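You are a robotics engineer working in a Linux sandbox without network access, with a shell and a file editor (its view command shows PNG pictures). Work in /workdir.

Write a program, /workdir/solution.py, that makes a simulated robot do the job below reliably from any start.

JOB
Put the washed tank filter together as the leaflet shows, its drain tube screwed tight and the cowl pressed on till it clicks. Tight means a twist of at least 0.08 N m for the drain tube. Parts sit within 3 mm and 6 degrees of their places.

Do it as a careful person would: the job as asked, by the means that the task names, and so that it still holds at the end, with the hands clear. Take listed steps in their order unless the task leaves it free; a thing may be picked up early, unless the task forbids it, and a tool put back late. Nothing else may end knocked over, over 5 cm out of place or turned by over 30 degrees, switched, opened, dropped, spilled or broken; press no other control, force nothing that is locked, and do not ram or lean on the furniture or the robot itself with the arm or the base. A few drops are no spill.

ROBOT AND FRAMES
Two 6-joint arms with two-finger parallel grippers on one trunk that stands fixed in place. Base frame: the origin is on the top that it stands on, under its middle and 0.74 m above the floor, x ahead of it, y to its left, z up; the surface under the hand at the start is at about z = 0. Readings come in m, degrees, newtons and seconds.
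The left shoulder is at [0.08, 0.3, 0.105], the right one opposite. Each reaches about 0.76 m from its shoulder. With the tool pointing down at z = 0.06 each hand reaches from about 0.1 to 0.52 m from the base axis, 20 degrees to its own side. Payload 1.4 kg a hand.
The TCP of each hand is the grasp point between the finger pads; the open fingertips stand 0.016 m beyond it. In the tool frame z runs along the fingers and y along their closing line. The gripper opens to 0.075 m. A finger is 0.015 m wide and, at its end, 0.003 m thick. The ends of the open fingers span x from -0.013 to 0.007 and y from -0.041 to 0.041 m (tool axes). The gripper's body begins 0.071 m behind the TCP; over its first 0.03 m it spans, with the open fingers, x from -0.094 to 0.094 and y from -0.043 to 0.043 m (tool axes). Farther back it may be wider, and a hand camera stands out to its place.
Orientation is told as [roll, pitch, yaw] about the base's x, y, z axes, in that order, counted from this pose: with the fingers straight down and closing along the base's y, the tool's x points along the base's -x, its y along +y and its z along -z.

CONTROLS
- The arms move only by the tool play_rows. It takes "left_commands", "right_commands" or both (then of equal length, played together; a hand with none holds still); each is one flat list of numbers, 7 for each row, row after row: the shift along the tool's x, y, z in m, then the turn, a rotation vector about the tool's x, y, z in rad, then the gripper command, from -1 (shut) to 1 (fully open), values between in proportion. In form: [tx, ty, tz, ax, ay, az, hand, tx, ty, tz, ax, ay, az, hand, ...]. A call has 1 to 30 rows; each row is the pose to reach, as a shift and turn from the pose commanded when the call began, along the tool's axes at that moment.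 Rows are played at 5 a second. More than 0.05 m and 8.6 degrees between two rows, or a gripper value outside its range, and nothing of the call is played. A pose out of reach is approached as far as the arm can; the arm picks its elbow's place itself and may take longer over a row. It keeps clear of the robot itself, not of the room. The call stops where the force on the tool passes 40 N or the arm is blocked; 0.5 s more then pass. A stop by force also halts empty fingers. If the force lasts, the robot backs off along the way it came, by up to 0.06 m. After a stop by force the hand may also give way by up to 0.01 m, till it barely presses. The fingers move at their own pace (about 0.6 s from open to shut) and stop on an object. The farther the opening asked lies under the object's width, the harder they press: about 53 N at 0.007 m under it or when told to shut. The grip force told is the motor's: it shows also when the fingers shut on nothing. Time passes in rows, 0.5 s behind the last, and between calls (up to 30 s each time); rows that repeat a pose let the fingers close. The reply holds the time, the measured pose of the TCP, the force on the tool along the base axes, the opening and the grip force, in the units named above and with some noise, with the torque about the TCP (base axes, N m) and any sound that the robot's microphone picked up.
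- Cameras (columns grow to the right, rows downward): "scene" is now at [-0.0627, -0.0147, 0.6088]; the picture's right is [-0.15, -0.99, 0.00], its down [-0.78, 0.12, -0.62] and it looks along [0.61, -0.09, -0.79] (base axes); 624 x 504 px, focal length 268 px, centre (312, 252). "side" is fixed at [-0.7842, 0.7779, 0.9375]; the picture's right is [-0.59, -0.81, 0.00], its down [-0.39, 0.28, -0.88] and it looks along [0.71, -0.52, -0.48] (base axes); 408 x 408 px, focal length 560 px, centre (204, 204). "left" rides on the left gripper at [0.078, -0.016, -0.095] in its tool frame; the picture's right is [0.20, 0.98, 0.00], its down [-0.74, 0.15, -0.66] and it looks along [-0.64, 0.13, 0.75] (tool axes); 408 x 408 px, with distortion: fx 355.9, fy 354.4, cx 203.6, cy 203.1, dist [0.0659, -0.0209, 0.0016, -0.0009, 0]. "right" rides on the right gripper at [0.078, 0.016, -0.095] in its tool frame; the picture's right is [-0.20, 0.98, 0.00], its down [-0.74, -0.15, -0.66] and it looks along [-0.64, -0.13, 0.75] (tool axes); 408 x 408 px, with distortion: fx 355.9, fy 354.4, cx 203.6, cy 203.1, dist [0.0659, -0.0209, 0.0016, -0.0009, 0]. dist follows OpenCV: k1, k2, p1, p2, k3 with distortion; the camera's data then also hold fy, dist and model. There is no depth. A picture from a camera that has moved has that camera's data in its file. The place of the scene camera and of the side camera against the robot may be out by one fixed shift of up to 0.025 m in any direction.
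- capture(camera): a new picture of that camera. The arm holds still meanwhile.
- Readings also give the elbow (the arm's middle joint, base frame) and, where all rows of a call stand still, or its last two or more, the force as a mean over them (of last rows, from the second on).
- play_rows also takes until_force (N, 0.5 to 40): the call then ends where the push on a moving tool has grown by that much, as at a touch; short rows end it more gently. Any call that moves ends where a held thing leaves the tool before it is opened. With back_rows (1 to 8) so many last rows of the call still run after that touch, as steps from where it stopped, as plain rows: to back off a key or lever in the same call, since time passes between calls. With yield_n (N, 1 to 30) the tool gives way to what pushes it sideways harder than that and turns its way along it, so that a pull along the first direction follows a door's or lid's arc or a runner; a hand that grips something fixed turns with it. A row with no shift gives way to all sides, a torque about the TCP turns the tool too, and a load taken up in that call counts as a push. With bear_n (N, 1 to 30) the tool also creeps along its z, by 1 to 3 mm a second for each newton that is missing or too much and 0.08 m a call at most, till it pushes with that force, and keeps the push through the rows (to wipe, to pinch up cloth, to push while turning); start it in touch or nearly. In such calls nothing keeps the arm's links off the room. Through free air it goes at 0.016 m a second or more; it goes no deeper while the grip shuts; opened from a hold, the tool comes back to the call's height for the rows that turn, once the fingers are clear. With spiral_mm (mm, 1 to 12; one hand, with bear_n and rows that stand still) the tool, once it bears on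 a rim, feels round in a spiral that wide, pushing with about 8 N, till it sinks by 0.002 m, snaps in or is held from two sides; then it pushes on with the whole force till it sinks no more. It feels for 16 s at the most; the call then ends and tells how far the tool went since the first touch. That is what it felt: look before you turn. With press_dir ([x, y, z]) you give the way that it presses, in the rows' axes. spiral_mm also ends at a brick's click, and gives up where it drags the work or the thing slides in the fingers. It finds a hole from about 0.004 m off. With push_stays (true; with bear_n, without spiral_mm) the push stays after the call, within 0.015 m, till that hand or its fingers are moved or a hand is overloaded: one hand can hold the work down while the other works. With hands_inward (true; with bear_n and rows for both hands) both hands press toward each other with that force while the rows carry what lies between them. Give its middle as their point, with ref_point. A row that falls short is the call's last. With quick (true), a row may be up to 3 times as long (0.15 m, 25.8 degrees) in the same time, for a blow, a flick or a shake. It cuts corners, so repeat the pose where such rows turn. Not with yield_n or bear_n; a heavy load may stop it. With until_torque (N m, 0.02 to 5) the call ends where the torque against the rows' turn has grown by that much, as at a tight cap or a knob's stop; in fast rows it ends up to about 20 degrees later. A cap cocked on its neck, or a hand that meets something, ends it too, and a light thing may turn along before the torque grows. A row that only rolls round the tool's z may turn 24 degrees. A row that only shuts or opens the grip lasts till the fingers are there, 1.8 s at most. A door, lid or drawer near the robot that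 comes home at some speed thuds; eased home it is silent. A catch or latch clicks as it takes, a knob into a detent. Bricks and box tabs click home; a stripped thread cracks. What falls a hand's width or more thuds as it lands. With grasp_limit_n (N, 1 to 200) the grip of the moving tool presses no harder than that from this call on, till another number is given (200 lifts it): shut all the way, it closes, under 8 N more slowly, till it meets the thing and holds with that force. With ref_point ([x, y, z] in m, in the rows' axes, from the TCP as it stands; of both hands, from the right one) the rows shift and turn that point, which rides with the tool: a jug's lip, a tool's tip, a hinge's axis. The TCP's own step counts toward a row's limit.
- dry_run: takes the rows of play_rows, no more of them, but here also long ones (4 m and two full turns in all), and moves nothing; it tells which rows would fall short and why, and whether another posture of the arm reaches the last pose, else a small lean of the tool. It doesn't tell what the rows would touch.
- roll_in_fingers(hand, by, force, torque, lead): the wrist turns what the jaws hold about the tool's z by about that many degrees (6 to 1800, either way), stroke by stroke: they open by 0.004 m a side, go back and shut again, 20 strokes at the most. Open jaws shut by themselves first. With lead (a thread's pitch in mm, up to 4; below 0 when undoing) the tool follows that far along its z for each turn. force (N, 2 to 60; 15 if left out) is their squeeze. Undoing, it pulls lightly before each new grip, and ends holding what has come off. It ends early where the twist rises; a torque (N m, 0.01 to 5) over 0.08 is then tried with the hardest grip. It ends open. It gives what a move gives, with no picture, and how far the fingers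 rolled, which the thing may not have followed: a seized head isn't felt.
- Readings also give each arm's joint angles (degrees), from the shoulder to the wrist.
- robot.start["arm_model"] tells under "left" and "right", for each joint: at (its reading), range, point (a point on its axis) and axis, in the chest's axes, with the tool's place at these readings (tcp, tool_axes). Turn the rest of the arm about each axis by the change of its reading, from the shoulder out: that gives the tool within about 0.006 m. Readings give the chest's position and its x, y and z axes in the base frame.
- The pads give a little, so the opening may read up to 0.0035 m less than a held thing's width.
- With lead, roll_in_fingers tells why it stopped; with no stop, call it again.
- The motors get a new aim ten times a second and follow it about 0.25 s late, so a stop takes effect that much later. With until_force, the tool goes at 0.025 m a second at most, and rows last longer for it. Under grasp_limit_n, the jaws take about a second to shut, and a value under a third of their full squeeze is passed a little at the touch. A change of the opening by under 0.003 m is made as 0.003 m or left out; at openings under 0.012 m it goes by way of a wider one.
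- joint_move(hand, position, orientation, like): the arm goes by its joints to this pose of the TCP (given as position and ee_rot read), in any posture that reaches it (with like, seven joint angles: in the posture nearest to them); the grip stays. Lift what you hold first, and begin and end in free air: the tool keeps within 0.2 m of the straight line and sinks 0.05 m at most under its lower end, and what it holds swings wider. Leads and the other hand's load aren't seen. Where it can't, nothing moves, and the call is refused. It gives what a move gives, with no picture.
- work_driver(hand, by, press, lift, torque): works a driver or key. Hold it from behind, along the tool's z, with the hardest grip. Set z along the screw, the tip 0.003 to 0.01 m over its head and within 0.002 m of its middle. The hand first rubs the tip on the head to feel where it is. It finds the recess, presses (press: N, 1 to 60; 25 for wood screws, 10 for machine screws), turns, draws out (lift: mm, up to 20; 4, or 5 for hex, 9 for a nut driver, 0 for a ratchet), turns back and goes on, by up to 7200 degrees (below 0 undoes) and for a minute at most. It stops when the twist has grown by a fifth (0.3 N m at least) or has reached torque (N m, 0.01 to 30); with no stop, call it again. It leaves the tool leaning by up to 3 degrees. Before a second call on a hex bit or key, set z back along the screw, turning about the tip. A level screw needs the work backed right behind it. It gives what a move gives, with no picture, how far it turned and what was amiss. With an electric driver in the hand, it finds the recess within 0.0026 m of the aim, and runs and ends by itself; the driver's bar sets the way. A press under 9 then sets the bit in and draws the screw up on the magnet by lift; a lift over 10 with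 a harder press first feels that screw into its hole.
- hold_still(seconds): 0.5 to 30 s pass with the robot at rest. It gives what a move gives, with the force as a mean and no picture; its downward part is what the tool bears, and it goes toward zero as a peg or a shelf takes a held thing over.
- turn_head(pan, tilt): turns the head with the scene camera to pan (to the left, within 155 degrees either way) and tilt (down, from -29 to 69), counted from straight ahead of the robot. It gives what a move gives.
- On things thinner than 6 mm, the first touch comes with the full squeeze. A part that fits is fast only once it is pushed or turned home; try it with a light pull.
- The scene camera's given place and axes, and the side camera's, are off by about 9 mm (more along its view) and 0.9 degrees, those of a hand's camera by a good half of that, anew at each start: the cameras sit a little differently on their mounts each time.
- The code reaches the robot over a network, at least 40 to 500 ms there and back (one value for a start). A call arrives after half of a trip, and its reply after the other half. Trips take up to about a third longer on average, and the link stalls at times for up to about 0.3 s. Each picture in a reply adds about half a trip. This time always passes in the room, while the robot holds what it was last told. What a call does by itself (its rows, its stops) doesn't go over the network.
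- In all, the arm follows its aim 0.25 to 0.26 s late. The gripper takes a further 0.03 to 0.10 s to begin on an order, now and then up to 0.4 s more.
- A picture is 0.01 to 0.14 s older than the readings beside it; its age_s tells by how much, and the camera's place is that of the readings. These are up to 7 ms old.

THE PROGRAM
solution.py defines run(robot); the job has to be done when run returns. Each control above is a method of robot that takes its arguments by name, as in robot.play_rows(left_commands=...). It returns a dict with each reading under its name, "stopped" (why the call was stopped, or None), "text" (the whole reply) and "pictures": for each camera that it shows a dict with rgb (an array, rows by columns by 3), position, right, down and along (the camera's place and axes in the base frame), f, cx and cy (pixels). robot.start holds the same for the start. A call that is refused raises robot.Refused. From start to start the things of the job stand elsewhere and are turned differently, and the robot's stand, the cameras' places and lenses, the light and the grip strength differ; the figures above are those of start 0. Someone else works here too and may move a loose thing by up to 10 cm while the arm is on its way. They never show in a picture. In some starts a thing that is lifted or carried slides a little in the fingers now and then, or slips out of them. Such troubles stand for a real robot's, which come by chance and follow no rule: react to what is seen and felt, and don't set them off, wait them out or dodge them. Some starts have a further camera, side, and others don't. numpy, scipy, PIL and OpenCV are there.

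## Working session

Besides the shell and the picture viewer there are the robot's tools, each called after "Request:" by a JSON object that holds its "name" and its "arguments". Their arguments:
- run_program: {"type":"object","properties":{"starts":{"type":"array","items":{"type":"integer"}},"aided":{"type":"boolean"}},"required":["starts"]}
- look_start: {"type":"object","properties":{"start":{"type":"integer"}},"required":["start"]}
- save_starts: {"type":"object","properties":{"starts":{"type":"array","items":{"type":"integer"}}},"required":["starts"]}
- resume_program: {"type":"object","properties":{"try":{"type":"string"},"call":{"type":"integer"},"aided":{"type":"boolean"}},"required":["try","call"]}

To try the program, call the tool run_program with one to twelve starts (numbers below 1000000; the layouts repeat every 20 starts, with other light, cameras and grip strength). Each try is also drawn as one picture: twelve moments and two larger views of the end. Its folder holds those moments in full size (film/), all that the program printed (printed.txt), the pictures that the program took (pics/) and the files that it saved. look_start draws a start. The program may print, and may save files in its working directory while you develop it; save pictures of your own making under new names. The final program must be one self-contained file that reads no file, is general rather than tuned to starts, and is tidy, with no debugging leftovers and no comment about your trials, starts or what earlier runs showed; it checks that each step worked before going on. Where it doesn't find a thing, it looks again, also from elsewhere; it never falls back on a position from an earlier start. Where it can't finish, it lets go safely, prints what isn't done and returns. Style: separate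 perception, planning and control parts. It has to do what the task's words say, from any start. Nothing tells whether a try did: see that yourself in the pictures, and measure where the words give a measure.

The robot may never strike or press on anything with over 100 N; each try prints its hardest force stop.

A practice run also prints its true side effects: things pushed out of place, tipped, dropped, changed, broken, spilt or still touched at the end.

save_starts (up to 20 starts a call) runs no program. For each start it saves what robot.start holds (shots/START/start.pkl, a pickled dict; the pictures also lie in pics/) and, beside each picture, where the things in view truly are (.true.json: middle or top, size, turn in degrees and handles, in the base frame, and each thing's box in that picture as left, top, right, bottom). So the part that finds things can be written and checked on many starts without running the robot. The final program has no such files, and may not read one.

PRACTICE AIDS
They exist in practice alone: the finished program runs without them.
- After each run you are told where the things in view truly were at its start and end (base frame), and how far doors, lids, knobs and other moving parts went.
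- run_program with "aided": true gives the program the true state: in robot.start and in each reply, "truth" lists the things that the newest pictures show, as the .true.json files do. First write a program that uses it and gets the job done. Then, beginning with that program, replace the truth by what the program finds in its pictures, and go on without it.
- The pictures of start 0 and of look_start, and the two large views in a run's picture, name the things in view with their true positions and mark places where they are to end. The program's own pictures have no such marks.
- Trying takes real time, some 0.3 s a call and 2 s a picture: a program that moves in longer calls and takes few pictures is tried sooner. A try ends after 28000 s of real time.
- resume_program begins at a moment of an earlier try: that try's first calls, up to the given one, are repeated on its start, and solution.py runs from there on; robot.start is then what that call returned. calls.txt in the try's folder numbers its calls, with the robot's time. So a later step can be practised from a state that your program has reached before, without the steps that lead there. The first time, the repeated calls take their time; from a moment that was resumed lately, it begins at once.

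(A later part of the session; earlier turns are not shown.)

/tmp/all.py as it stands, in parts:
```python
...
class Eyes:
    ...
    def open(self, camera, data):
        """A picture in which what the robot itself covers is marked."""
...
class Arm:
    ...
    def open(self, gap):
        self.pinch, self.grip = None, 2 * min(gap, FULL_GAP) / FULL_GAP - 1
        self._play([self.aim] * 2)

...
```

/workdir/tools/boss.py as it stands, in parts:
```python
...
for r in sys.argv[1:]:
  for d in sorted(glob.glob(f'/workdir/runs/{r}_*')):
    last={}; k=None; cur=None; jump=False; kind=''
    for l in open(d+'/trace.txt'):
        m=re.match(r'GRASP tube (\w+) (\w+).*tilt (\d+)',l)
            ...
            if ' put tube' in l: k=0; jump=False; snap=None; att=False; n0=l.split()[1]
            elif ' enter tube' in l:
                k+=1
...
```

View /tmp/s.png

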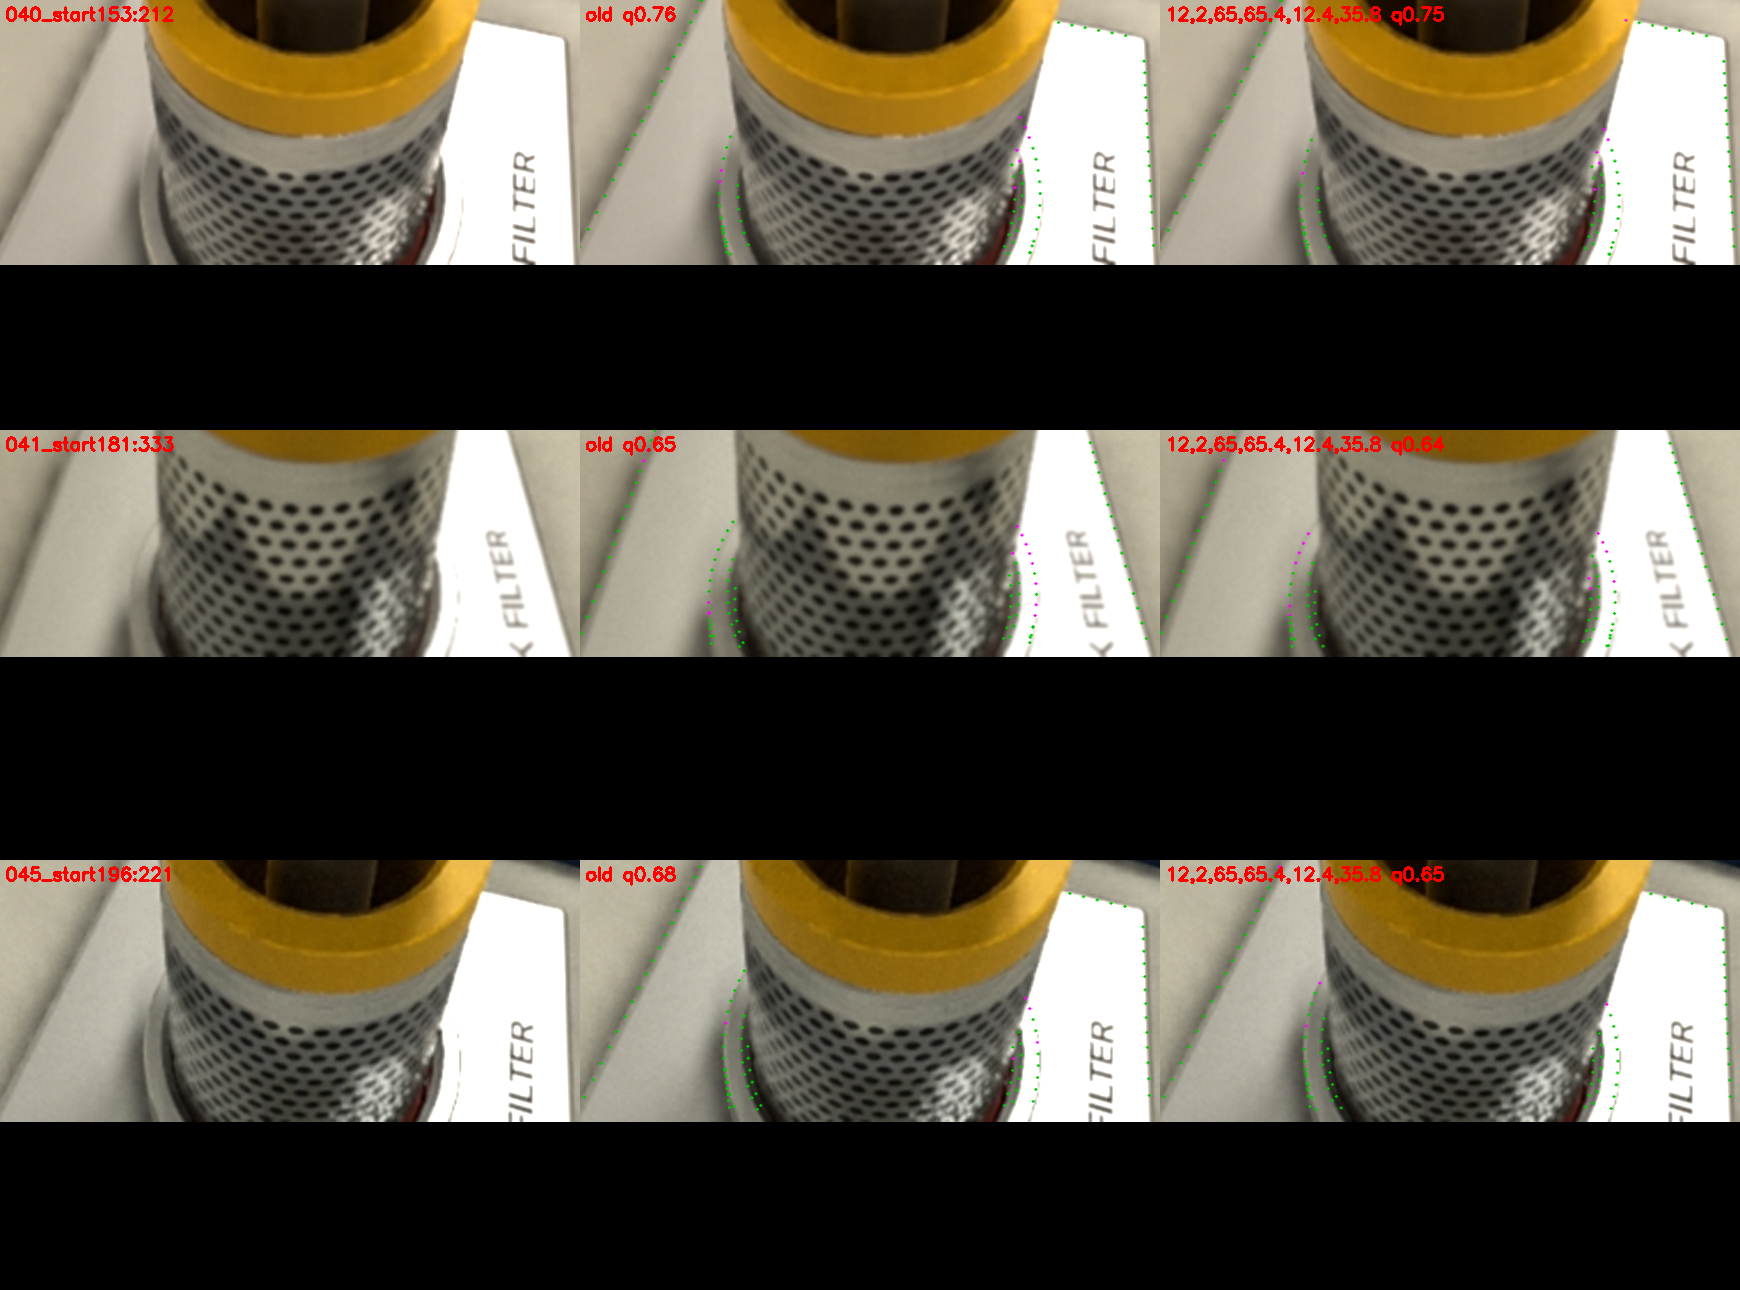

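```bash
cd /workdir && cat > tools/drift.py <<'E'
# drift.py RUN... : estimated offsets of mesh and basket on the sump at the start of each step
import re,glob,sys,numpy as np,collections
T=collections.defaultdict(list)
for r in sys.argv[1:]:
  for d in sorted(glob.glob(f'/workdir/runs/{r}_*')):
    last={}; seen=set(); k=0
    for l in open(d+'/trace.txt'):
        m=re.match(r'\s+(mesh|basket|tube|cowl) on sump \[(.*?)\]',l)
        if m and 'in hand' not in l: last[m[1]]=np.array(m[2].split(),float)
        if l.startswith('Setback') and last: break
        if l.startswith('=='):
            s=' '.join(l.split()[2:4]); s=re.sub(r' \(.*| ->','',s)
            if s=='enter tube': k+=1; s+=str(k)
            if s not in seen:
                seen.add(s)
                for n,v in last.items(): T[s,n].append(v)
for (s,n),v in T.items():
    v=np.array(v)
    if len(v)>5: print(f'{s:14s}{n:7s}{len(v):3d} mean',v.mean(0).round(1),'sd',v.std(0).round(1))
E
python tools/drift.py 036 037 038 039 040 041 045 049
```

```text
fit basket    mesh    93 mean [-1.2  0.5 21.6] sd [0.7 0.6 0.7]
put basket    mesh    87 mean [-1.1  0.4 21.6] sd [0.7 0.5 0.7]
enter basket  mesh    84 mean [-1.1  0.5 22. ] sd [0.7 0.6 0.8]
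fit tube      mesh    84 mean [-1.5  0.6 22.4] sd [0.7 0.6 0.8]
fit tube      basket  84 mean [-1.   0.5 52.2] sd [1.  0.7 0.7]
put tube      mesh    81 mean [-1.3  0.4 22.4] sd [0.9 0.7 0.8]
put tube      basket  81 mean [-1.   0.5 52.1] sd [1.  0.8 0.6]
enter tube1   mesh    73 mean [-1.   0.3 22.3] sd [1.  0.9 0.7]
enter tube1   basket  73 mean [-0.9  0.4 52.1] sd [1.  1.  0.6]
enter tube2   mesh    72 mean [-1.   0.2 22.3] sd [0.9 0.8 0.8]
enter tube2   basket  72 mean [-1.1  0.3 52.3] sd [1.1 1.1 0.8]
screw_tube    mesh    63 mean [-1.   0.3 22.3] sd [1.3 1.  0.8]
screw_tube    basket  63 mean [-0.7  0.2 52.1] sd [0.8 0.8 0.6]
screw_tube    tube    62 mean [-0.9  0.4 20.7] sd [1.2 1.1 0.7]
nip           mesh    63 mean [-0.2  0.5 23.5] sd [1.  1.  1.8]
nip           basket  63 mean [-0.2  0.2 52.1] sd [0.6 0.6 0.5]
nip           tube    63 mean [-0.4  0.5 14.3] sd [0.6 0.6 0.5]
fit cowl      mesh    63 mean [-0.2  0.4 23.5] sd [1.  0.9 1.8]
fit cowl      basket  63 mean [-0.1  0.2 52.1] sd [0.6 0.6 0.5]
fit cowl      tube    63 mean [-0.4  0.4 14.2] sd [0.5 0.6 0.5]
put cowl      mesh    60 mean [-0.2  0.4 23.3] sd [0.9 0.9 1.5]
put cowl      basket  60 mean [-0.1  0.2 52.1] sd [0.6 0.6 0.5]
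put cowl      tube    60 mean [-0.4  0.4 14.2] sd [0.6 0.6 0.5]
enter cowl    mesh    59 mean [-0.2  0.3 23.1] sd [1. 1. 1.]
enter cowl    basket  59 mean [-0.1  0.2 52.1] sd [0.7 0.7 0.5]
enter cowl    tube    59 mean [-0.4  0.3 14.3] sd [0.5 0.5 0.5]
leave         mesh    59 mean [-0.2  0.2 23. ] sd [1.  0.9 0.9]
leave         basket  59 mean [-0.1  0.2 52.2] sd [0.7 0.7 0.5]
leave         tube    59 mean [-0.6  0.3 15.4] sd [0.9 0.5 1.2]
leave         cowl    59 mean [1.300e+00 1.000e-01 1.406e+02] sd [0.7 0.5 0.6]
```

```bash
cd /workdir && md5sum solution.py dev/final_046.py && wc -l solution.py && ls runs | tail -20 && grep -n "open(\|pickle\|truth\|import " solution.py
```

```text
85d608c5264c66cf278986ad9ac2afef  solution.py
85d608c5264c66cf278986ad9ac2afef  dev/final_046.py
2272 solution.py
047_start317
047_start318
047_start319
047_start321
047_start327
047_start332
047_start333
048_start314
049_start340
049_start341
049_start342
049_start343
049_start344
049_start345
049_start346
049_start347
049_start350
049_start353
049_start356
049_start359
8:import contextlib
9:import copy
10:import itertools
11:import re
12:from collections import namedtuple
14:import cv2
15:import numpy as np
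16:from scipy.spatial.transform import Rotation
1047:    def open(self, camera, data):
1770:    def open(self, gap):
1829:        self.picture = self.eyes.open(camera, self.robot.capture(camera=camera)["pictures"][camera])
2029:        arm.open(opening_for(grasp.width))
2096:        arm.open(opening)
2136:            arm.open(SEAL_TOP.width * MM)
2169:        arm.open(FULL_GAP)
2197:        arm.open(opening_for(KNURL.width * MM))
2221:                arm.open(opening_for(arm.gap) if arm.grip < -0.99 and arm.gap > 3 * MM else arm.gap)
2233:                arm.open(FULL_GAP)
2257:                arm.open(opening_for(arm.gap))
```

```bash
cd /workdir && cat build.sh && ls src
```

```text
#!/bin/bash
# ./build.sh            -> final solution.py ; ./build.sh dev [extra.py] -> with dev hooks
cd /workdir
cat src/[0-9]_*.py > dev/core.py
if [ "$1" = dev ]; then cat dev/core.py dev/hooks.py $2 > solution.py; elif [ "$1" = final ]; then cp dev/core.py solution.py; fi
1_geometry.py
2_models.py
3_perception.py
4_planning.py
5_control.py
6_job.py
```

```bash
cd /workdir && cat src/6_job.py
```

```text
# ======================================================================================
# The job
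# ======================================================================================

class Job:
    """Fits the parts in the leaflet's order; after a setback it finds out how things stand and goes on."""

    TIGHT_TWIST, STOP_TWIST = 0.14, 0.15
    THREAD_ANGLE, SCREWED_HEIGHT = 1080 * DEG, 17.5 * MM
    LONGEST_SLIDE = 22 * MM
    MOST_SETBACKS = 14

    def __init__(self, robot):
        self.troubles = (StepFailed, robot.Refused)
        self.world = World(robot.start)
        self.arms = {hand: Arm(robot, self.world, hand) for hand in HANDS}
        self.scout = Scout(robot, self.world, self.arms)
        self.to_do, self.tried_grasps = list(PUSHES), []
        self.setbacks_in_hand = 0

    def run(self):
        for setbacks in range(self.MOST_SETBACKS):
            try:
                self.recover() if setbacks else self.scout.take_stock()
                for name in ("board", "sump", *self.to_do):
                    if not self.world.knows(name):
                        self.scout.locate(name)
                while self.to_do:
                    self.fit(self.to_do[0])
                    self.to_do.pop(0)
                break
            except self.troubles as trouble:
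                print(f"Setback: {trouble}")
            except ThingLost as trouble:
                print(f"Giving up: {trouble}")
                break
        self.leave()
        print(f"Not done: the {', the '.join(self.to_do)}." if self.to_do else "The tank filter is together.")

    def fit(self, name):
        self.tried_grasps = [grasp for grasp in self.tried_grasps if grasp[0] == name]
        for _ in range(4):
            if not self.is_seated(name):
                self.bring(name)
        if not self.is_seated(name):
            raise StepFailed(f"the {name} doesn't get to its place")
        if name == "seal":
            self.tamp_seal()
        elif name == "tube":
            self.screw_tube()

    def misfit(self, name):
        """A part's frame in that of its seat."""
        return inverse(seat_of(self.world, name).frame) @ self.world.frame(name)

    def is_down(self, name, height=4 * MM):
        miss = self.misfit(name)
        centred = np.hypot(*miss[:2, 3]) < (4 if name == "seal" else 7) * MM
        clicked = name != "cowl" or any(arm.heard_click for arm in self.arms.values())
        return centred and miss[2, 3] < height and lean_of(miss) < 6 * DEG and clicked

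    def is_seated(self, name):
        return self.world.carriers[name] == "sump" and self.is_down(name)

    # ---- moving a part ----

    def bring(self, name):
        """Takes a part to its seat, or to a rest where it can be grasped better, or back if it hangs by its end."""
        world = self.world
        if not world.holder(name):
            self.scout.look("scene")
            failed = [grasp[1:] for grasp in self.tried_grasps]
            if name in ALIKE_AT_BOTH_ENDS and other_end_is_better(world, name, failed):
                world.swap_ends(name)
            grasp, seat = plan_next_move(world, name, failed)
            origin = self.pick(name, grasp)
            slid = abs(inverse(world.local(name))[2, 3] - grasp.tool[2, 3]) > self.LONGEST_SLIDE
            self.put(name, origin if slid else None if seat.mouths else seat)
        elif self.setbacks_in_hand < 2:
            self.put(name)
        else:
            self.put_aside()
            self.scout.locate(name)

    def pick(self, name, grasp):
        """Grasps and lifts a part. Gives the rest that it came from."""
        world, scout = self.world, self.scout
        planned = world.frame(name)
        arm = scout.use(grasp.hand)

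        def hold():
            return unspun(world.frame(name), planned) @ grasp.tool

        self.tried_grasps.append((name, grasp.hand, hold()))
        arm.open(opening_for(grasp.width))
        arm.travel(backed(hold(), APPROACH))
        scout.watch(arm.hand, [name], least=Eyes.GOOD)
        arm.move(backed(hold(), 14 * MM))
        scout.watch(arm.hand, [name])
        arm.move(hold(), step=4 * MM)
        arm.settle(hold(), across=0.8 * MM)
        scout.watch(arm.hand, [name])
        arm.grasp(grasp.width, grasp.force)
        world.hand_over(name, arm.hand)
        pinched = apply(world.local(name), UP * apply(grasp.tool, [0, 0, FINGERTIP])[2])
        centring = inverse(grasp.tool)[1, 3] - pinched[1]
        world.displace(name, centring * arm.tool[:3, 1])
        world.loosen(name, 1 + abs(centring) / (3 * MM), 1 + abs(centring) / (2 * MM))
        self.setbacks_in_hand = 0
        for each in self.arms.values():
            each.heard_click = False
        scout.look(arm.hand)
        origin = Seat(world.frame(name), [])
        self.lift(name)
        self.check_hold(name)
        return origin

    def lift(self, name):
        """Raises a held part straight up, till it is out of the stack if it is in it."""
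        arm, foot = self.arms[self.world.holder(name)], self.world.frame(name)[:3, 3]
        below = seat_of(self.world, name).mouths[0][:3, 3] - foot
        arm.move_within_reach(raised(arm.tool, max(LIFT, below[2] + HOVER if np.hypot(*below[:2]) < 20 * MM else 0)))

    def check_hold(self, name, *others):
        """Looks how a held part lies in the fingers now, and at other groups of things. Gives their qualities."""
        self.world.jolt(name, 1, 2)
        return self.scout.watch(self.world.holder(name), [name], *others)

    def put(self, name, rest=None):
        """Lowers a held part onto its seat, or onto a rest, and leaves it there."""
        world, scout = self.world, self.scout
        arm = scout.use(world.holder(name))
        opening = opening_for(arm.gap)

        def seat():
            return rest or seat_of(world, name)

        def tool_for(frame):
            return frame @ SPINS[costs.argmin()] @ inverse(world.local(name))

        costs = placing_costs(world, arm.hand, name, world.local(name), opening, seat())
        if not np.isfinite(costs.min()):
            raise StepFailed(f"the {name} can't be put in as it is held")
        arm.travel(tool_for(raised([*seat().mouths, seat().frame][0], HOVER)))
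        scout.watch("scene", world.stack())
        in_view = self.check_hold(name, world.stack())
        if not rest and in_view.keys().isdisjoint(world.stack()):
            scout.attend(arm.hand, world.middle(world.topmost() or "sump"), tool_for(seat().frame))
        for index in range(len(seat().mouths))[-2:]:
            self.enter(name, index, tool_for)
        arm.move(tool_for(seat().frame), step=5 * MM, free=False)
        for force in (2,) if rest else PUSHES[name]:
            arm.press(tool_for(seat().frame), force)
            world.displace(name, UP * max(0, seat().frame[2, 3] - world.frame(name)[2, 3] - 2 * MM))
            world.jolt(name, 1, 2)
            scout.look(arm.hand)
            if self.is_down(name, 2 * MM):
                break
        if not rest and not self.is_down(name):
            raise StepFailed(f"the {name} doesn't go home")
        world.hand_over(name, None if rest else "sump")
        arm.open(opening)
        world.loosen(name, [1, 1, 2], [1.5, 1.5, 0])
        arm.move_within_reach(backed(arm.tool, APPROACH))
        scout.watch(arm.hand, [name])

    def enter(self, name, index, tool_for):
        """Lines a held part's foot up with one of the openings over its seat, and feels it in."""
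        world = self.world
        arm = self.arms[world.holder(name)]

        def mouth():
            return seat_of(world, name).mouths[index]

        depth = min(9 * MM, mouth()[2, 3] - seat_of(world, name).frame[2, 3])
        for offer in plan_offers(world, name):
            arm.move(tool_for(shifted(mouth(), offer + 5 * MM * UP)), step=5 * MM)
            for _ in range(2):
                self.scout.watch(arm.hand, [name], world.stack())
                arm.settle(tool_for(shifted(mouth(), offer + 2.5 * MM * UP)), world.local(name)[:3, 3])
            arm.move(tool_for(shifted(mouth(), offer - depth * UP)), step=3 * MM, free=False)
            self.check_hold(name)
            if world.frame(name)[2, 3] - mouth()[2, 3] < min(5.5 * MM, depth / 2 + 3 * MM) - depth:
                return
        raise StepFailed(f"the {name} doesn't go into its opening")

    # ---- making a part fast ----

    def tamp_seal(self):
        """Presses the seal down its groove with both fingertips, crosswise, till it lies low both ways.

        A seal that is caught on the rim gives way all at once, so the full push is kept until it is nearly down.
        """
        world, scout, tool, low = self.world, self.scout, None, 0

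        def over(height):
            return level(world, "sump", height) @ tool

        for light_push in (6, 6, 10, 10, 14, 14):
            hand, tool = plan_tamping(world, tool)
            arm = scout.use(hand)
            arm.open(SEAL_TOP.width * MM)
            arm.travel(over(40))
            scout.watch(hand, world.stack())
            arm.move(over(20))
            scout.watch(hand, world.stack())
            arm.settle(over(19))
            world.forget("seal")
            arm.move(over(4), step=4 * MM, free=False)
            for force in (light_push, 18, SEAL_TOP.force):
                arm.press(over(0), force)
                height = arm.fingertips[2] - world.frame("sump")[2, 3]
                if height > (30 if force == light_push else 27) * MM:
                    break
            arm.move(over(40))
            if height < 16 * MM:
                raise StepFailed("the seal is not in its groove")
            low = low + 1 if height < 25 * MM else 0
            if low == 2:
                return
        raise StepFailed("the seal doesn't go down")

    def screw_tube(self):
        """Turns the tube by its knurl, stroke by stroke, till it is down and bears the twist."""
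        world, scout = self.world, self.scout
        hand, tool, angle = plan_strokes(world)
        arm, force, turned = scout.use(hand), KNURL.force, 0.0

        def ready():
            return level(world, "sump", 0) @ tool

        def is_low():
            return world.local("tube")[2, 3] < self.SCREWED_HEIGHT

        arm.open(FULL_GAP)
        arm.travel(backed(ready(), APPROACH))
        scout.watch(hand, world.stack())
        arm.move(backed(ready(), 14 * MM))
        scout.watch(hand, world.stack())
        arm.move(ready())
        for _ in range(int(2.5 * self.THREAD_ANGLE / angle)):
            push = 2 if is_low() or turned < self.THREAD_ANGLE * 0.7 else 6
            stopped = not self.stroke(arm, tool, angle / 2, -angle / 2, force, push, until_torque=self.STOP_TWIST)[0]
            turned += 0 if stopped else angle
            if is_low() and (stopped or turned > 1.2 * self.THREAD_ANGLE):
                twist = self.nip(arm, tool, force)
                if twist > self.TIGHT_TWIST:
                    print(f"The tube is down and bears a twist of {twist:.2f} N m.")
                    arm.move_within_reach(backed(arm.tool, APPROACH))
                    return
                force = min(force + 3, 2 * KNURL.force)
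            elif stopped:
                self.stroke(arm, tool, -angle / 2, angle / 2, force, 2)
        raise StepFailed("the tube doesn't get tight")

    def stroke(self, arm, tool, start, end, force, push, **options):
        """Turns the tube between two angles and lets go under load. Gives whether it got there, and the twist."""
        axis = level(self.world, "sump", 0)
        arm.swing(axis, tool, start)
        arm.settle(axis @ spun(start) @ tool, across=0.8 * MM)
        arm.grasp(KNURL.width * MM, force)
        arrived, twist = arm.swing(axis, tool, end, push, **options), arm.twist
        arm.open(opening_for(KNURL.width * MM))
        self.world.loosen("tube", [0.3, 0.3, 1.5], [0.5, 0.5, 0])
        self.scout.watch(arm.hand, self.world.stack())
        return arrived, twist

    def nip(self, arm, tool, force):
        """A short turn in which the fingers slip on a tight tube. Gives its twist less that of the turn in the air."""
        for angle in (15 * DEG, -15 * DEG):
            arm.swing(level(self.world, "sump", 0), tool, angle)
        idle = arm.twist
        return self.stroke(arm, tool, 15 * DEG, -15 * DEG, force, 2)[1] - idle

    # ---- setbacks and the end ----

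    def withdraw(self):
        """Gets the hands clear of what they are in or on. A part that has slipped out counts as lost."""
        for hand, arm in self.arms.items():
            for name in self.world.carried(hand) if arm.pinch is None else ():
                self.world.forget(name)
            if self.scout.is_parked(hand):
                continue
            if self.world.carried(hand):
                self.lift(*self.world.carried(hand))
            else:
                arm.open(opening_for(arm.gap) if arm.grip < -0.99 and arm.gap > 3 * MM else arm.gap)
                with contextlib.suppress(StepFailed):
                    arm.move_within_reach(backed(arm.tool, APPROACH))

    def recover(self):
        """Finds out how things stand; what has been knocked off the stack is to be done again."""
        world, scout = self.world, self.scout
        self.setbacks_in_hand += 1
        self.withdraw()
        qualities = scout.overview()
        for arm in self.arms.values():
            if arm.gap < 3 * MM:
                arm.open(FULL_GAP)
        for name in ("board", "sump"):
            if not world.knows(name) or qualities.get(name, 1) <= Eyes.GOOD:
                scout.locate(name)
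        fitted = [name for name in PUSHES if name not in self.to_do and world.knows(name)]
        qualities = scout.view(world.middle(fitted[-1]), 0.25) if fitted else {}
        for name in fitted:
            if qualities.get(name, 1) < Eyes.GONE:
                scout.locate(name)
                if not self.is_seated(name):
                    self.to_do = list(PUSHES)[list(PUSHES).index(name):]
                    break
        if not world.holder(self.to_do[0]):
            astray = [name for name in self.to_do[1:] if scout.close_qualities.get(name, 1) < Eyes.NO_TRACE]
            for name in (*astray, self.to_do[0]):
                scout.locate(name)

    def put_aside(self):
        """Sets what is held down by feel, for the way it lies in the fingers may not be known well."""
        for hand, arm in self.arms.items():
            for name in self.world.carried(hand):
                tool = plan_rest(self.world, name, opening_for(arm.gap))
                self.scout.use(hand).travel(raised(tool, HOVER))
                arm.move(raised(tool, -2 * MM), step=4 * MM, free=False)
                arm.open(opening_for(arm.gap))
                self.world.forget(name)
                arm.move_within_reach(backed(arm.tool, APPROACH))

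    def leave(self):
        """Puts down what is still held and takes the hands away, each as far as it can be done."""
        steps = [self.withdraw, self.put_aside] if self.to_do else []
        for step in (*steps, lambda: self.scout.park(*HANDS)):
            try:
                step()
            except self.troubles as trouble:
                print(f"Setback: {trouble}")


def run(robot):
    Job(robot).run()
```

```bash
cd /workdir && cat src/5_control.py
```

```text
# ======================================================================================
# Control
# ======================================================================================

class Arm:
    """Moves one soft arm so that its tool truly gets where it should."""

    TRAVEL_ROW, LONGEST_ROW = (28 * MM, 7 * DEG), (46 * MM, 8.2 * DEG)
    FRICTION, SCATTER, LOST = 0.25 * DEG, 0.14 * DEG, 3 * DEG

    def __init__(self, robot, world, hand):
        self.robot, self.world, self.hand = robot, world, hand
        self.kinematics = world.arms[hand]
        self.grip, self.pinch, self.heard_click, self.reply = 1.0, None, False, robot.start
        self._lose_aim()

    @property
    def tool(self):
        return self.world.tool(self.hand)

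    @property
    def gap(self):
        return self.world.gaps[self.hand]

    @property
    def fingertips(self):
        return apply(self.tool, [0, 0, FINGERTIP])

    @property
    def twist(self):
        """The torque with which something resists a clockwise turn of the tool about the vertical."""
        return self.reply[self.hand + "_wrist_torque"][2]

    def _lose_aim(self):
        """The aim is the reading at which the arm would rest without friction or contact."""
        self.aim, self.aim_doubt = self.world.joints[self.hand].copy(), (2 * self.FRICTION) ** 2

    def _learn_aim(self, moved):
        self.aim_doubt += (0.04 * DEG) ** 2 + (0.005 * moved) ** 2
        gain = self.aim_doubt / (self.aim_doubt + self.SCATTER ** 2)
        self.aim = self.aim + gain * (self.world.joints[self.hand] - self.aim)
        self.aim_doubt *= 1 - gain

    def _pace(self, path):
        """How far the tool shifts and turns between rows of joint angles."""
        frames = self.kinematics.forward(path)
        return np.linalg.norm(difference(frames[1:], frames[:-1]).reshape(-1, 2, 3), axis=-1)

    def _play(self, aims, **options):
        """Plays aims, in as many rows and calls as that takes. True if they ran to their end."""
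        path = np.array([self.aim, *aims])
        counts = (self._pace(path) / self.LONGEST_ROW).max(1).astype(int) + 1
        aims = np.concatenate([np.linspace(a, b, count + 1)[1:] for a, b, count in zip(path, path[1:], counts)])
        return all(self._call(aims[i:i + 30], **options) for i in range(0, len(aims), 30))

    def _call(self, aims, **options):
        steps = inverse(self.kinematics.forward(self.aim)) @ self.kinematics.forward(aims)
        rows = np.c_[difference(steps, np.eye(4)), np.full(len(aims), self.grip)]
        self.reply = self.robot.play_rows(**{self.hand + "_commands": rows.ravel().tolist()}, **options)
        self.world.read(self.reply)
        self.heard_click |= any(sound in (self.reply.get("heard") or "") for sound in ("snap", "click"))
        stopped, short = self.reply["stopped"] or "", re.search(r"out of reach.*?row (\d+)", self.reply["text"])
        if stopped:
            self._lose_aim()
        elif short:
            self.aim, self.aim_doubt = np.array([self.aim, *aims][int(short[1]) - 1]), self.LOST ** 2
        else:
            self.aim = np.array(aims[-1])
        if self.pinch is not None and ("left the tool" in stopped or self.gap < self.pinch - 6 * MM):
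            self.pinch = None
            raise StepFailed("the part slipped out of the fingers")
        return not (stopped or short)

    def _aims(self, postures):
        """The readings at which the arm truly has these postures."""
        def error(readings):
            return self.world.joint_error(self.hand, readings)

        return np.array([posture - error(posture - error(posture)) for posture in postures])

    def _follow(self, postures, free=True, push=0.0, **options):
        """Passes through true postures. Each joint is led by its friction, and twice that just before the end.

        A free move must not be stopped; one in contact tells whether it ran to its end.
        """
        start, aims = self.world.joints[self.hand], self._aims(postures)
        leads = np.clip(np.diff([start, *aims], axis=0) * len(aims) / (0.08 * DEG), -1, 1) * self.FRICTION
        rows = np.array([*(aims + leads)[:-1], aims[-1] + 2 * leads[-1], aims[-1]])
        arrived = self._play(self.kinematics.loaded(rows, push), **options)
        if free:
            self._learn_aim(np.linalg.norm(aims[-1] - start))
        if free and not arrived:
            raise StepFailed(f"the {self.hand} arm was {self.reply['stopped'] or 'at the end of its reach'}")
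        return arrived

    def _posture(self, goal):
        joints, margin = self.world.solve(self.hand, goal)
        if np.min(margin) < -3 * DEG:
            raise StepFailed("a pose is out of the arm's reach")
        return joints

    def travel(self, goal):
        """Goes to a pose by a clear way."""
        world, load = self.world, self.world.carried(self.hand)
        room = Room(world, self.hand, self.gap, *load, carrying=bool(load),
                    other_posture=world.true_joints(other_hand(self.hand)))
        for posture in room.route(world.true_joints(self.hand), self._posture(goal)):
            start = world.true_joints(self.hand)
            count = int(20 * (self._pace(np.linspace(start, posture, 21)) / self.TRAVEL_ROW).max()) + 2
            shares = np.r_[np.arange(count - 1) + 0.6, count - 1] / (count - 1)
            self._follow(start + np.outer(shares, posture - start))

    def move(self, goal, step=8 * MM, free=True):
        """Goes straight to a pose."""
        change = difference(goal, self.tool)
        count = int(max(np.linalg.norm(change[:3]) / step, np.linalg.norm(change[3:]) / (4 * DEG))) + 1
        self._follow(self._posture(between(self.tool, goal, np.arange(1, count + 1) / count)), free)

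    def move_within_reach(self, goal):
        """Goes straight towards a pose, as far as the joints allow."""
        way = between(self.tool, goal, np.linspace(0, 1, 9))
        margins = self.world.solve(self.hand, way)[1]
        self.move(way[np.cumprod(margins >= min(margins[0], 2 * DEG)).sum() - 1])

    def settle(self, goal, point=(0, 0, FINGERTIP), across=0.45 * MM, along=1.2 * MM):
        """Nudges the tool against its joints' friction until a point that rides with it is in place."""
        misses = []
        for leeway in np.linspace(1, 2, 8):
            misses.append(apply(goal, point) - apply(self.tool, point))
            swing = np.linalg.norm(difference(goal, self.tool)[3:])
            if max(np.hypot(*misses[-1][:2]) / across, abs(misses[-1][2]) / along) < leeway and swing < 1.2 * DEG:
                return
            if len(misses) > 3 and np.linalg.norm(np.mean(misses[-3:], 0)) > 3.5 * MM:
                self.aim_doubt = self.LOST ** 2
                raise StepFailed(f"something holds the {self.hand} hand back")
            self.move(goal)

    def press(self, goal, force):
        """Bears down on a pose with about this force, then takes the load off."""
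        loaded = self.kinematics.loaded(self._aims([self._posture(goal)]), force)[0]
        self._play([*np.linspace(self.aim, loaded, int(force / 3) + 4)[1:], loaded, loaded, loaded])
        self._play(np.linspace(self.aim, self.world.joints[self.hand], 4)[1:])
        self.world.shake(self.hand)

    def swing(self, axis, tool, end, push=None, **options):
        """Takes a tool pose, given in a frame, round that frame's z axis from where it is to an angle.

        With a push the tool is in contact; then the result tells whether the turn ran to its end.
        """
        start = difference(inverse(axis) @ self.tool, tool)[5]
        angles = np.linspace(start, end, int(abs(end - start) / (7 * DEG)) + 2)[1:]
        postures = self._posture(axis @ spun(angles) @ tool)
        return self._follow(postures, push is None, push or 0.0, **options)

    def open(self, gap):
        self.pinch, self.grip = None, 2 * min(gap, FULL_GAP) / FULL_GAP - 1
        self._play([self.aim] * 2)

    def grasp(self, width, force):
        """Shuts the fingers and checks that they meet something of this width."""
        self.pinch, self.grip = None, -1.0
        self._play([self.aim] * 3, grasp_limit_n=force)
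        if abs(self.gap + 1 * MM - width) > 4 * MM:
            raise StepFailed(f"the fingers shut to {self.gap / MM:.0f} mm on a part of {width / MM:.0f} mm")
        self.pinch = self.gap


class Scout:
    """Aims the cameras to keep the world's estimate true, and finds what has gone astray."""

    NEARBY = 0.13
    SURVEY = [np.array([x, y, 0]) for x in (0.2, 0.42) for y in (-0.4, -0.2, 0, 0.2, 0.4)]

    def __init__(self, robot, world, arms):
        self.robot, self.world, self.arms, self.eyes = robot, world, arms, Eyes(world)
        self.oriented, self.picture, self.first_overview = set(), None, None
        self.close_qualities = {}

    def is_parked(self, hand):
        return np.linalg.norm(difference(parking_pose(self.world, hand), self.arms[hand].tool)[:3]) < 40 * MM

    def park(self, *hands):
        for hand in hands:
            if not self.is_parked(hand):
                self.arms[hand].travel(parking_pose(self.world, hand))

    def use(self, hand):
        """Clears the other arm away. The first time, the hand gets its bearings from a safe height."""
        self.park(other_hand(hand))
        if hand not in self.oriented:
            self.oriented.add(hand)
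            for name in filter(self.world.knows, ("sump", "board") if hand == "left" else ("board", "sump")):
                self.view(self.world.middle(name), 0.27, hands=[hand])
        return self.arms[hand]

    def attend(self, hand, spot, goal):
        """Aims the idle hand's camera at a spot too, out of the way of a hand that is going to a pose there."""
        world, idle = self.world, other_hand(hand)
        tool = plan_view(world, idle, spot, 0.28, other_postures=[world.true_joints(hand), world.solve(hand, goal)[0]])
        if tool is not None:
            with contextlib.suppress(StepFailed):
                self.arms[idle].travel(tool)
            self.look(hand)

    def look(self, camera):
        """Gives the things' qualities in a new picture. A hand that attends the one with this camera looks first."""
        if camera in HANDS and not self.is_parked(other_hand(camera)):
            self._read(other_hand(camera))
        return self._read(camera)

    def _read(self, camera):
        """Follows all things in a new picture. One that has left its place is sought nearby."""
        world = self.world
        self.picture = self.eyes.open(camera, self.robot.capture(camera=camera)["pictures"][camera])
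        qualities = self.eyes.follow(self.picture)
        for name in world.carried(None):
            members = (name, *world.carried(name))
            if name in qualities and max(qualities.get(member, 0) for member in members) <= Eyes.GOOD:
                stance, least = stance_of(world.frame(name)), max(Eyes.GOOD, qualities[name] + 0.2)
                found = self.eyes.find(self.picture, name, [stance], world.middle(name), self.NEARBY, least)
                qualities[name] = max(qualities[name], found)
        top = world.topmost()
        if camera in HANDS and qualities.get(top, 1) < Eyes.FAIR:
            least = max(Eyes.FAIR, qualities[top] + 0.15)
            found = self.eyes.find(self.picture, top, ["stacked"], world.middle(top), 10 * MM, least)
            qualities[top] = max(qualities[top], found)
        self.close_qualities.update(qualities if camera in HANDS else {})
        return qualities

    def watch(self, camera, *groups, least=Eyes.GONE):
        """Looks, and fails if a group of things that belong together has moved or doesn't show where it should."""
        frames = [self.world.frame(names[0]) for names in groups]
        qualities = self.look(camera)
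        for names, before in zip(groups, frames):
            rated = {name: qualities[name] for name in names if name in qualities} or {names[0]: Eyes.GOOD}
            moved = not self.world.holder(names[0]) and self.world.has_moved(names[0], before)
            if moved or max(rated.values()) <= least or min(rated.values()) < Eyes.NO_TRACE:
                raise StepFailed(f"the {names[0] if moved else min(rated, key=rated.get)} is not where it was")
        return qualities

    def view(self, spot, distance, bearing=0.0, hands=HANDS):
        """Looks at a spot with the nearest empty hand that can get there, or else from the head."""
        for hand in sorted(hands, key=lambda hand: reach_cost(self.world, hand, pose(spot))):
            tool = None if self.world.carried(hand) else plan_view(self.world, hand, spot, distance, bearing)
            if tool is not None:
                arm = self.use(hand)
                with contextlib.suppress(StepFailed):
                    arm.travel(tool)
                    return self.look(hand)
        return self.overview()

    def overview(self):
        self.park(*HANDS)
        return self.look("scene")

    def take_stock(self):
        """Finds the things as they are laid out."""
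        world = self.world
        for hand in HANDS:
            self.eyes.calibrate(hand, self.robot.start["pictures"][hand])
        self.robot.turn_head(pan=3, tilt=56)
        self.overview()
        self.first_overview = self.picture
        for name in THINGS:
            searches = [(["upright"], TABLE_MIDDLE, 0.4)]
            if name == "tube" and world.knows("board"):
                searches = [(["upright"], apply(world.frame("board"), HOLDER.at), 10 * MM, Eyes.GONE),
                            (["lying"], world.middle("board"), self.NEARBY, Eyes.FAIR)]
            elif name in PARTS and world.knows("board"):
                searches = [(["upright"], world.middle("board"), self.NEARBY)]
            any(self.eyes.find(self.picture, name, *search) for search in searches)

    def locate(self, name):
        """Makes sure of a thing: where it is thought to be, else from the head, else with the hands' cameras."""
        world, mistaken = self.world, []
        laid_out = world.middle("board") if name in PARTS else TABLE_MIDDLE
        last = (world.middle(name) if world.knows(name) else world.last_seen.get(name, laid_out)) * [1, 1, 0]
        searches = [(True, TABLE_MIDDLE, max(TABLE_SPAN), self.first_overview)] * 3
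        searches += [(False, last, 0.2, None), (True, last, self.NEARBY, None)]
        survey = sorted(self.SURVEY, key=lambda spot: np.linalg.norm(spot - last))
        searches += [(False, spot, 0.2, None) for spot in survey]
        found = world.knows(name)
        while not (found and self._inspect(name)):
            if not searches:
                raise ThingLost(f"the {name} can't be found")
            from_head, spot, span, since = searches.pop(0)
            if name in PARTS:
                world.forget(name)
            self.overview() if from_head else self.view(spot, 0.32)
            found = self.eyes.find(self.picture, name, stances_for(name), spot, span, since=since,
                                   ruled_out=mistaken if from_head else ())
            mistaken += [world.middle(name)] if found else []
        if name in PARTS and np.linalg.norm((world.frame(name) - world.frame("sump"))[:2, 3]) < 15 * MM:
            world.hand_over(name, "sump")

    def _inspect(self, name):
        """Whether close looks from two sides agree on how a thing lies. It may be hidden from one side.

        The mesh has no colour of its own, so other round edges can half pass for it.
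        """
        world, earlier, fruitless = self.world, None, 0
        agreeing = Eyes.FAIR if name == "mesh" else Eyes.GOOD
        for bearing in np.array([0, 50, -50, 0]) * DEG:
            quality = self.view(world.middle(name), 0.2 if name in PARTS else 0.3, bearing).get(name, 0)
            if self.picture.camera not in HANDS:
                break
            least = Eyes.FAIR if earlier is None else max(Eyes.FAIR, quality + 0.1)
            found = self.eyes.find(self.picture, name, stances_for(name), world.middle(name), 40 * MM, least)
            if earlier is not None and (found or quality > agreeing) and not world.has_moved(name, earlier):
                return True
            if found or quality > Eyes.CLEAR:
                earlier = world.frame(name)
            elif fruitless:
                break
            else:
                fruitless += 1
        return False
```

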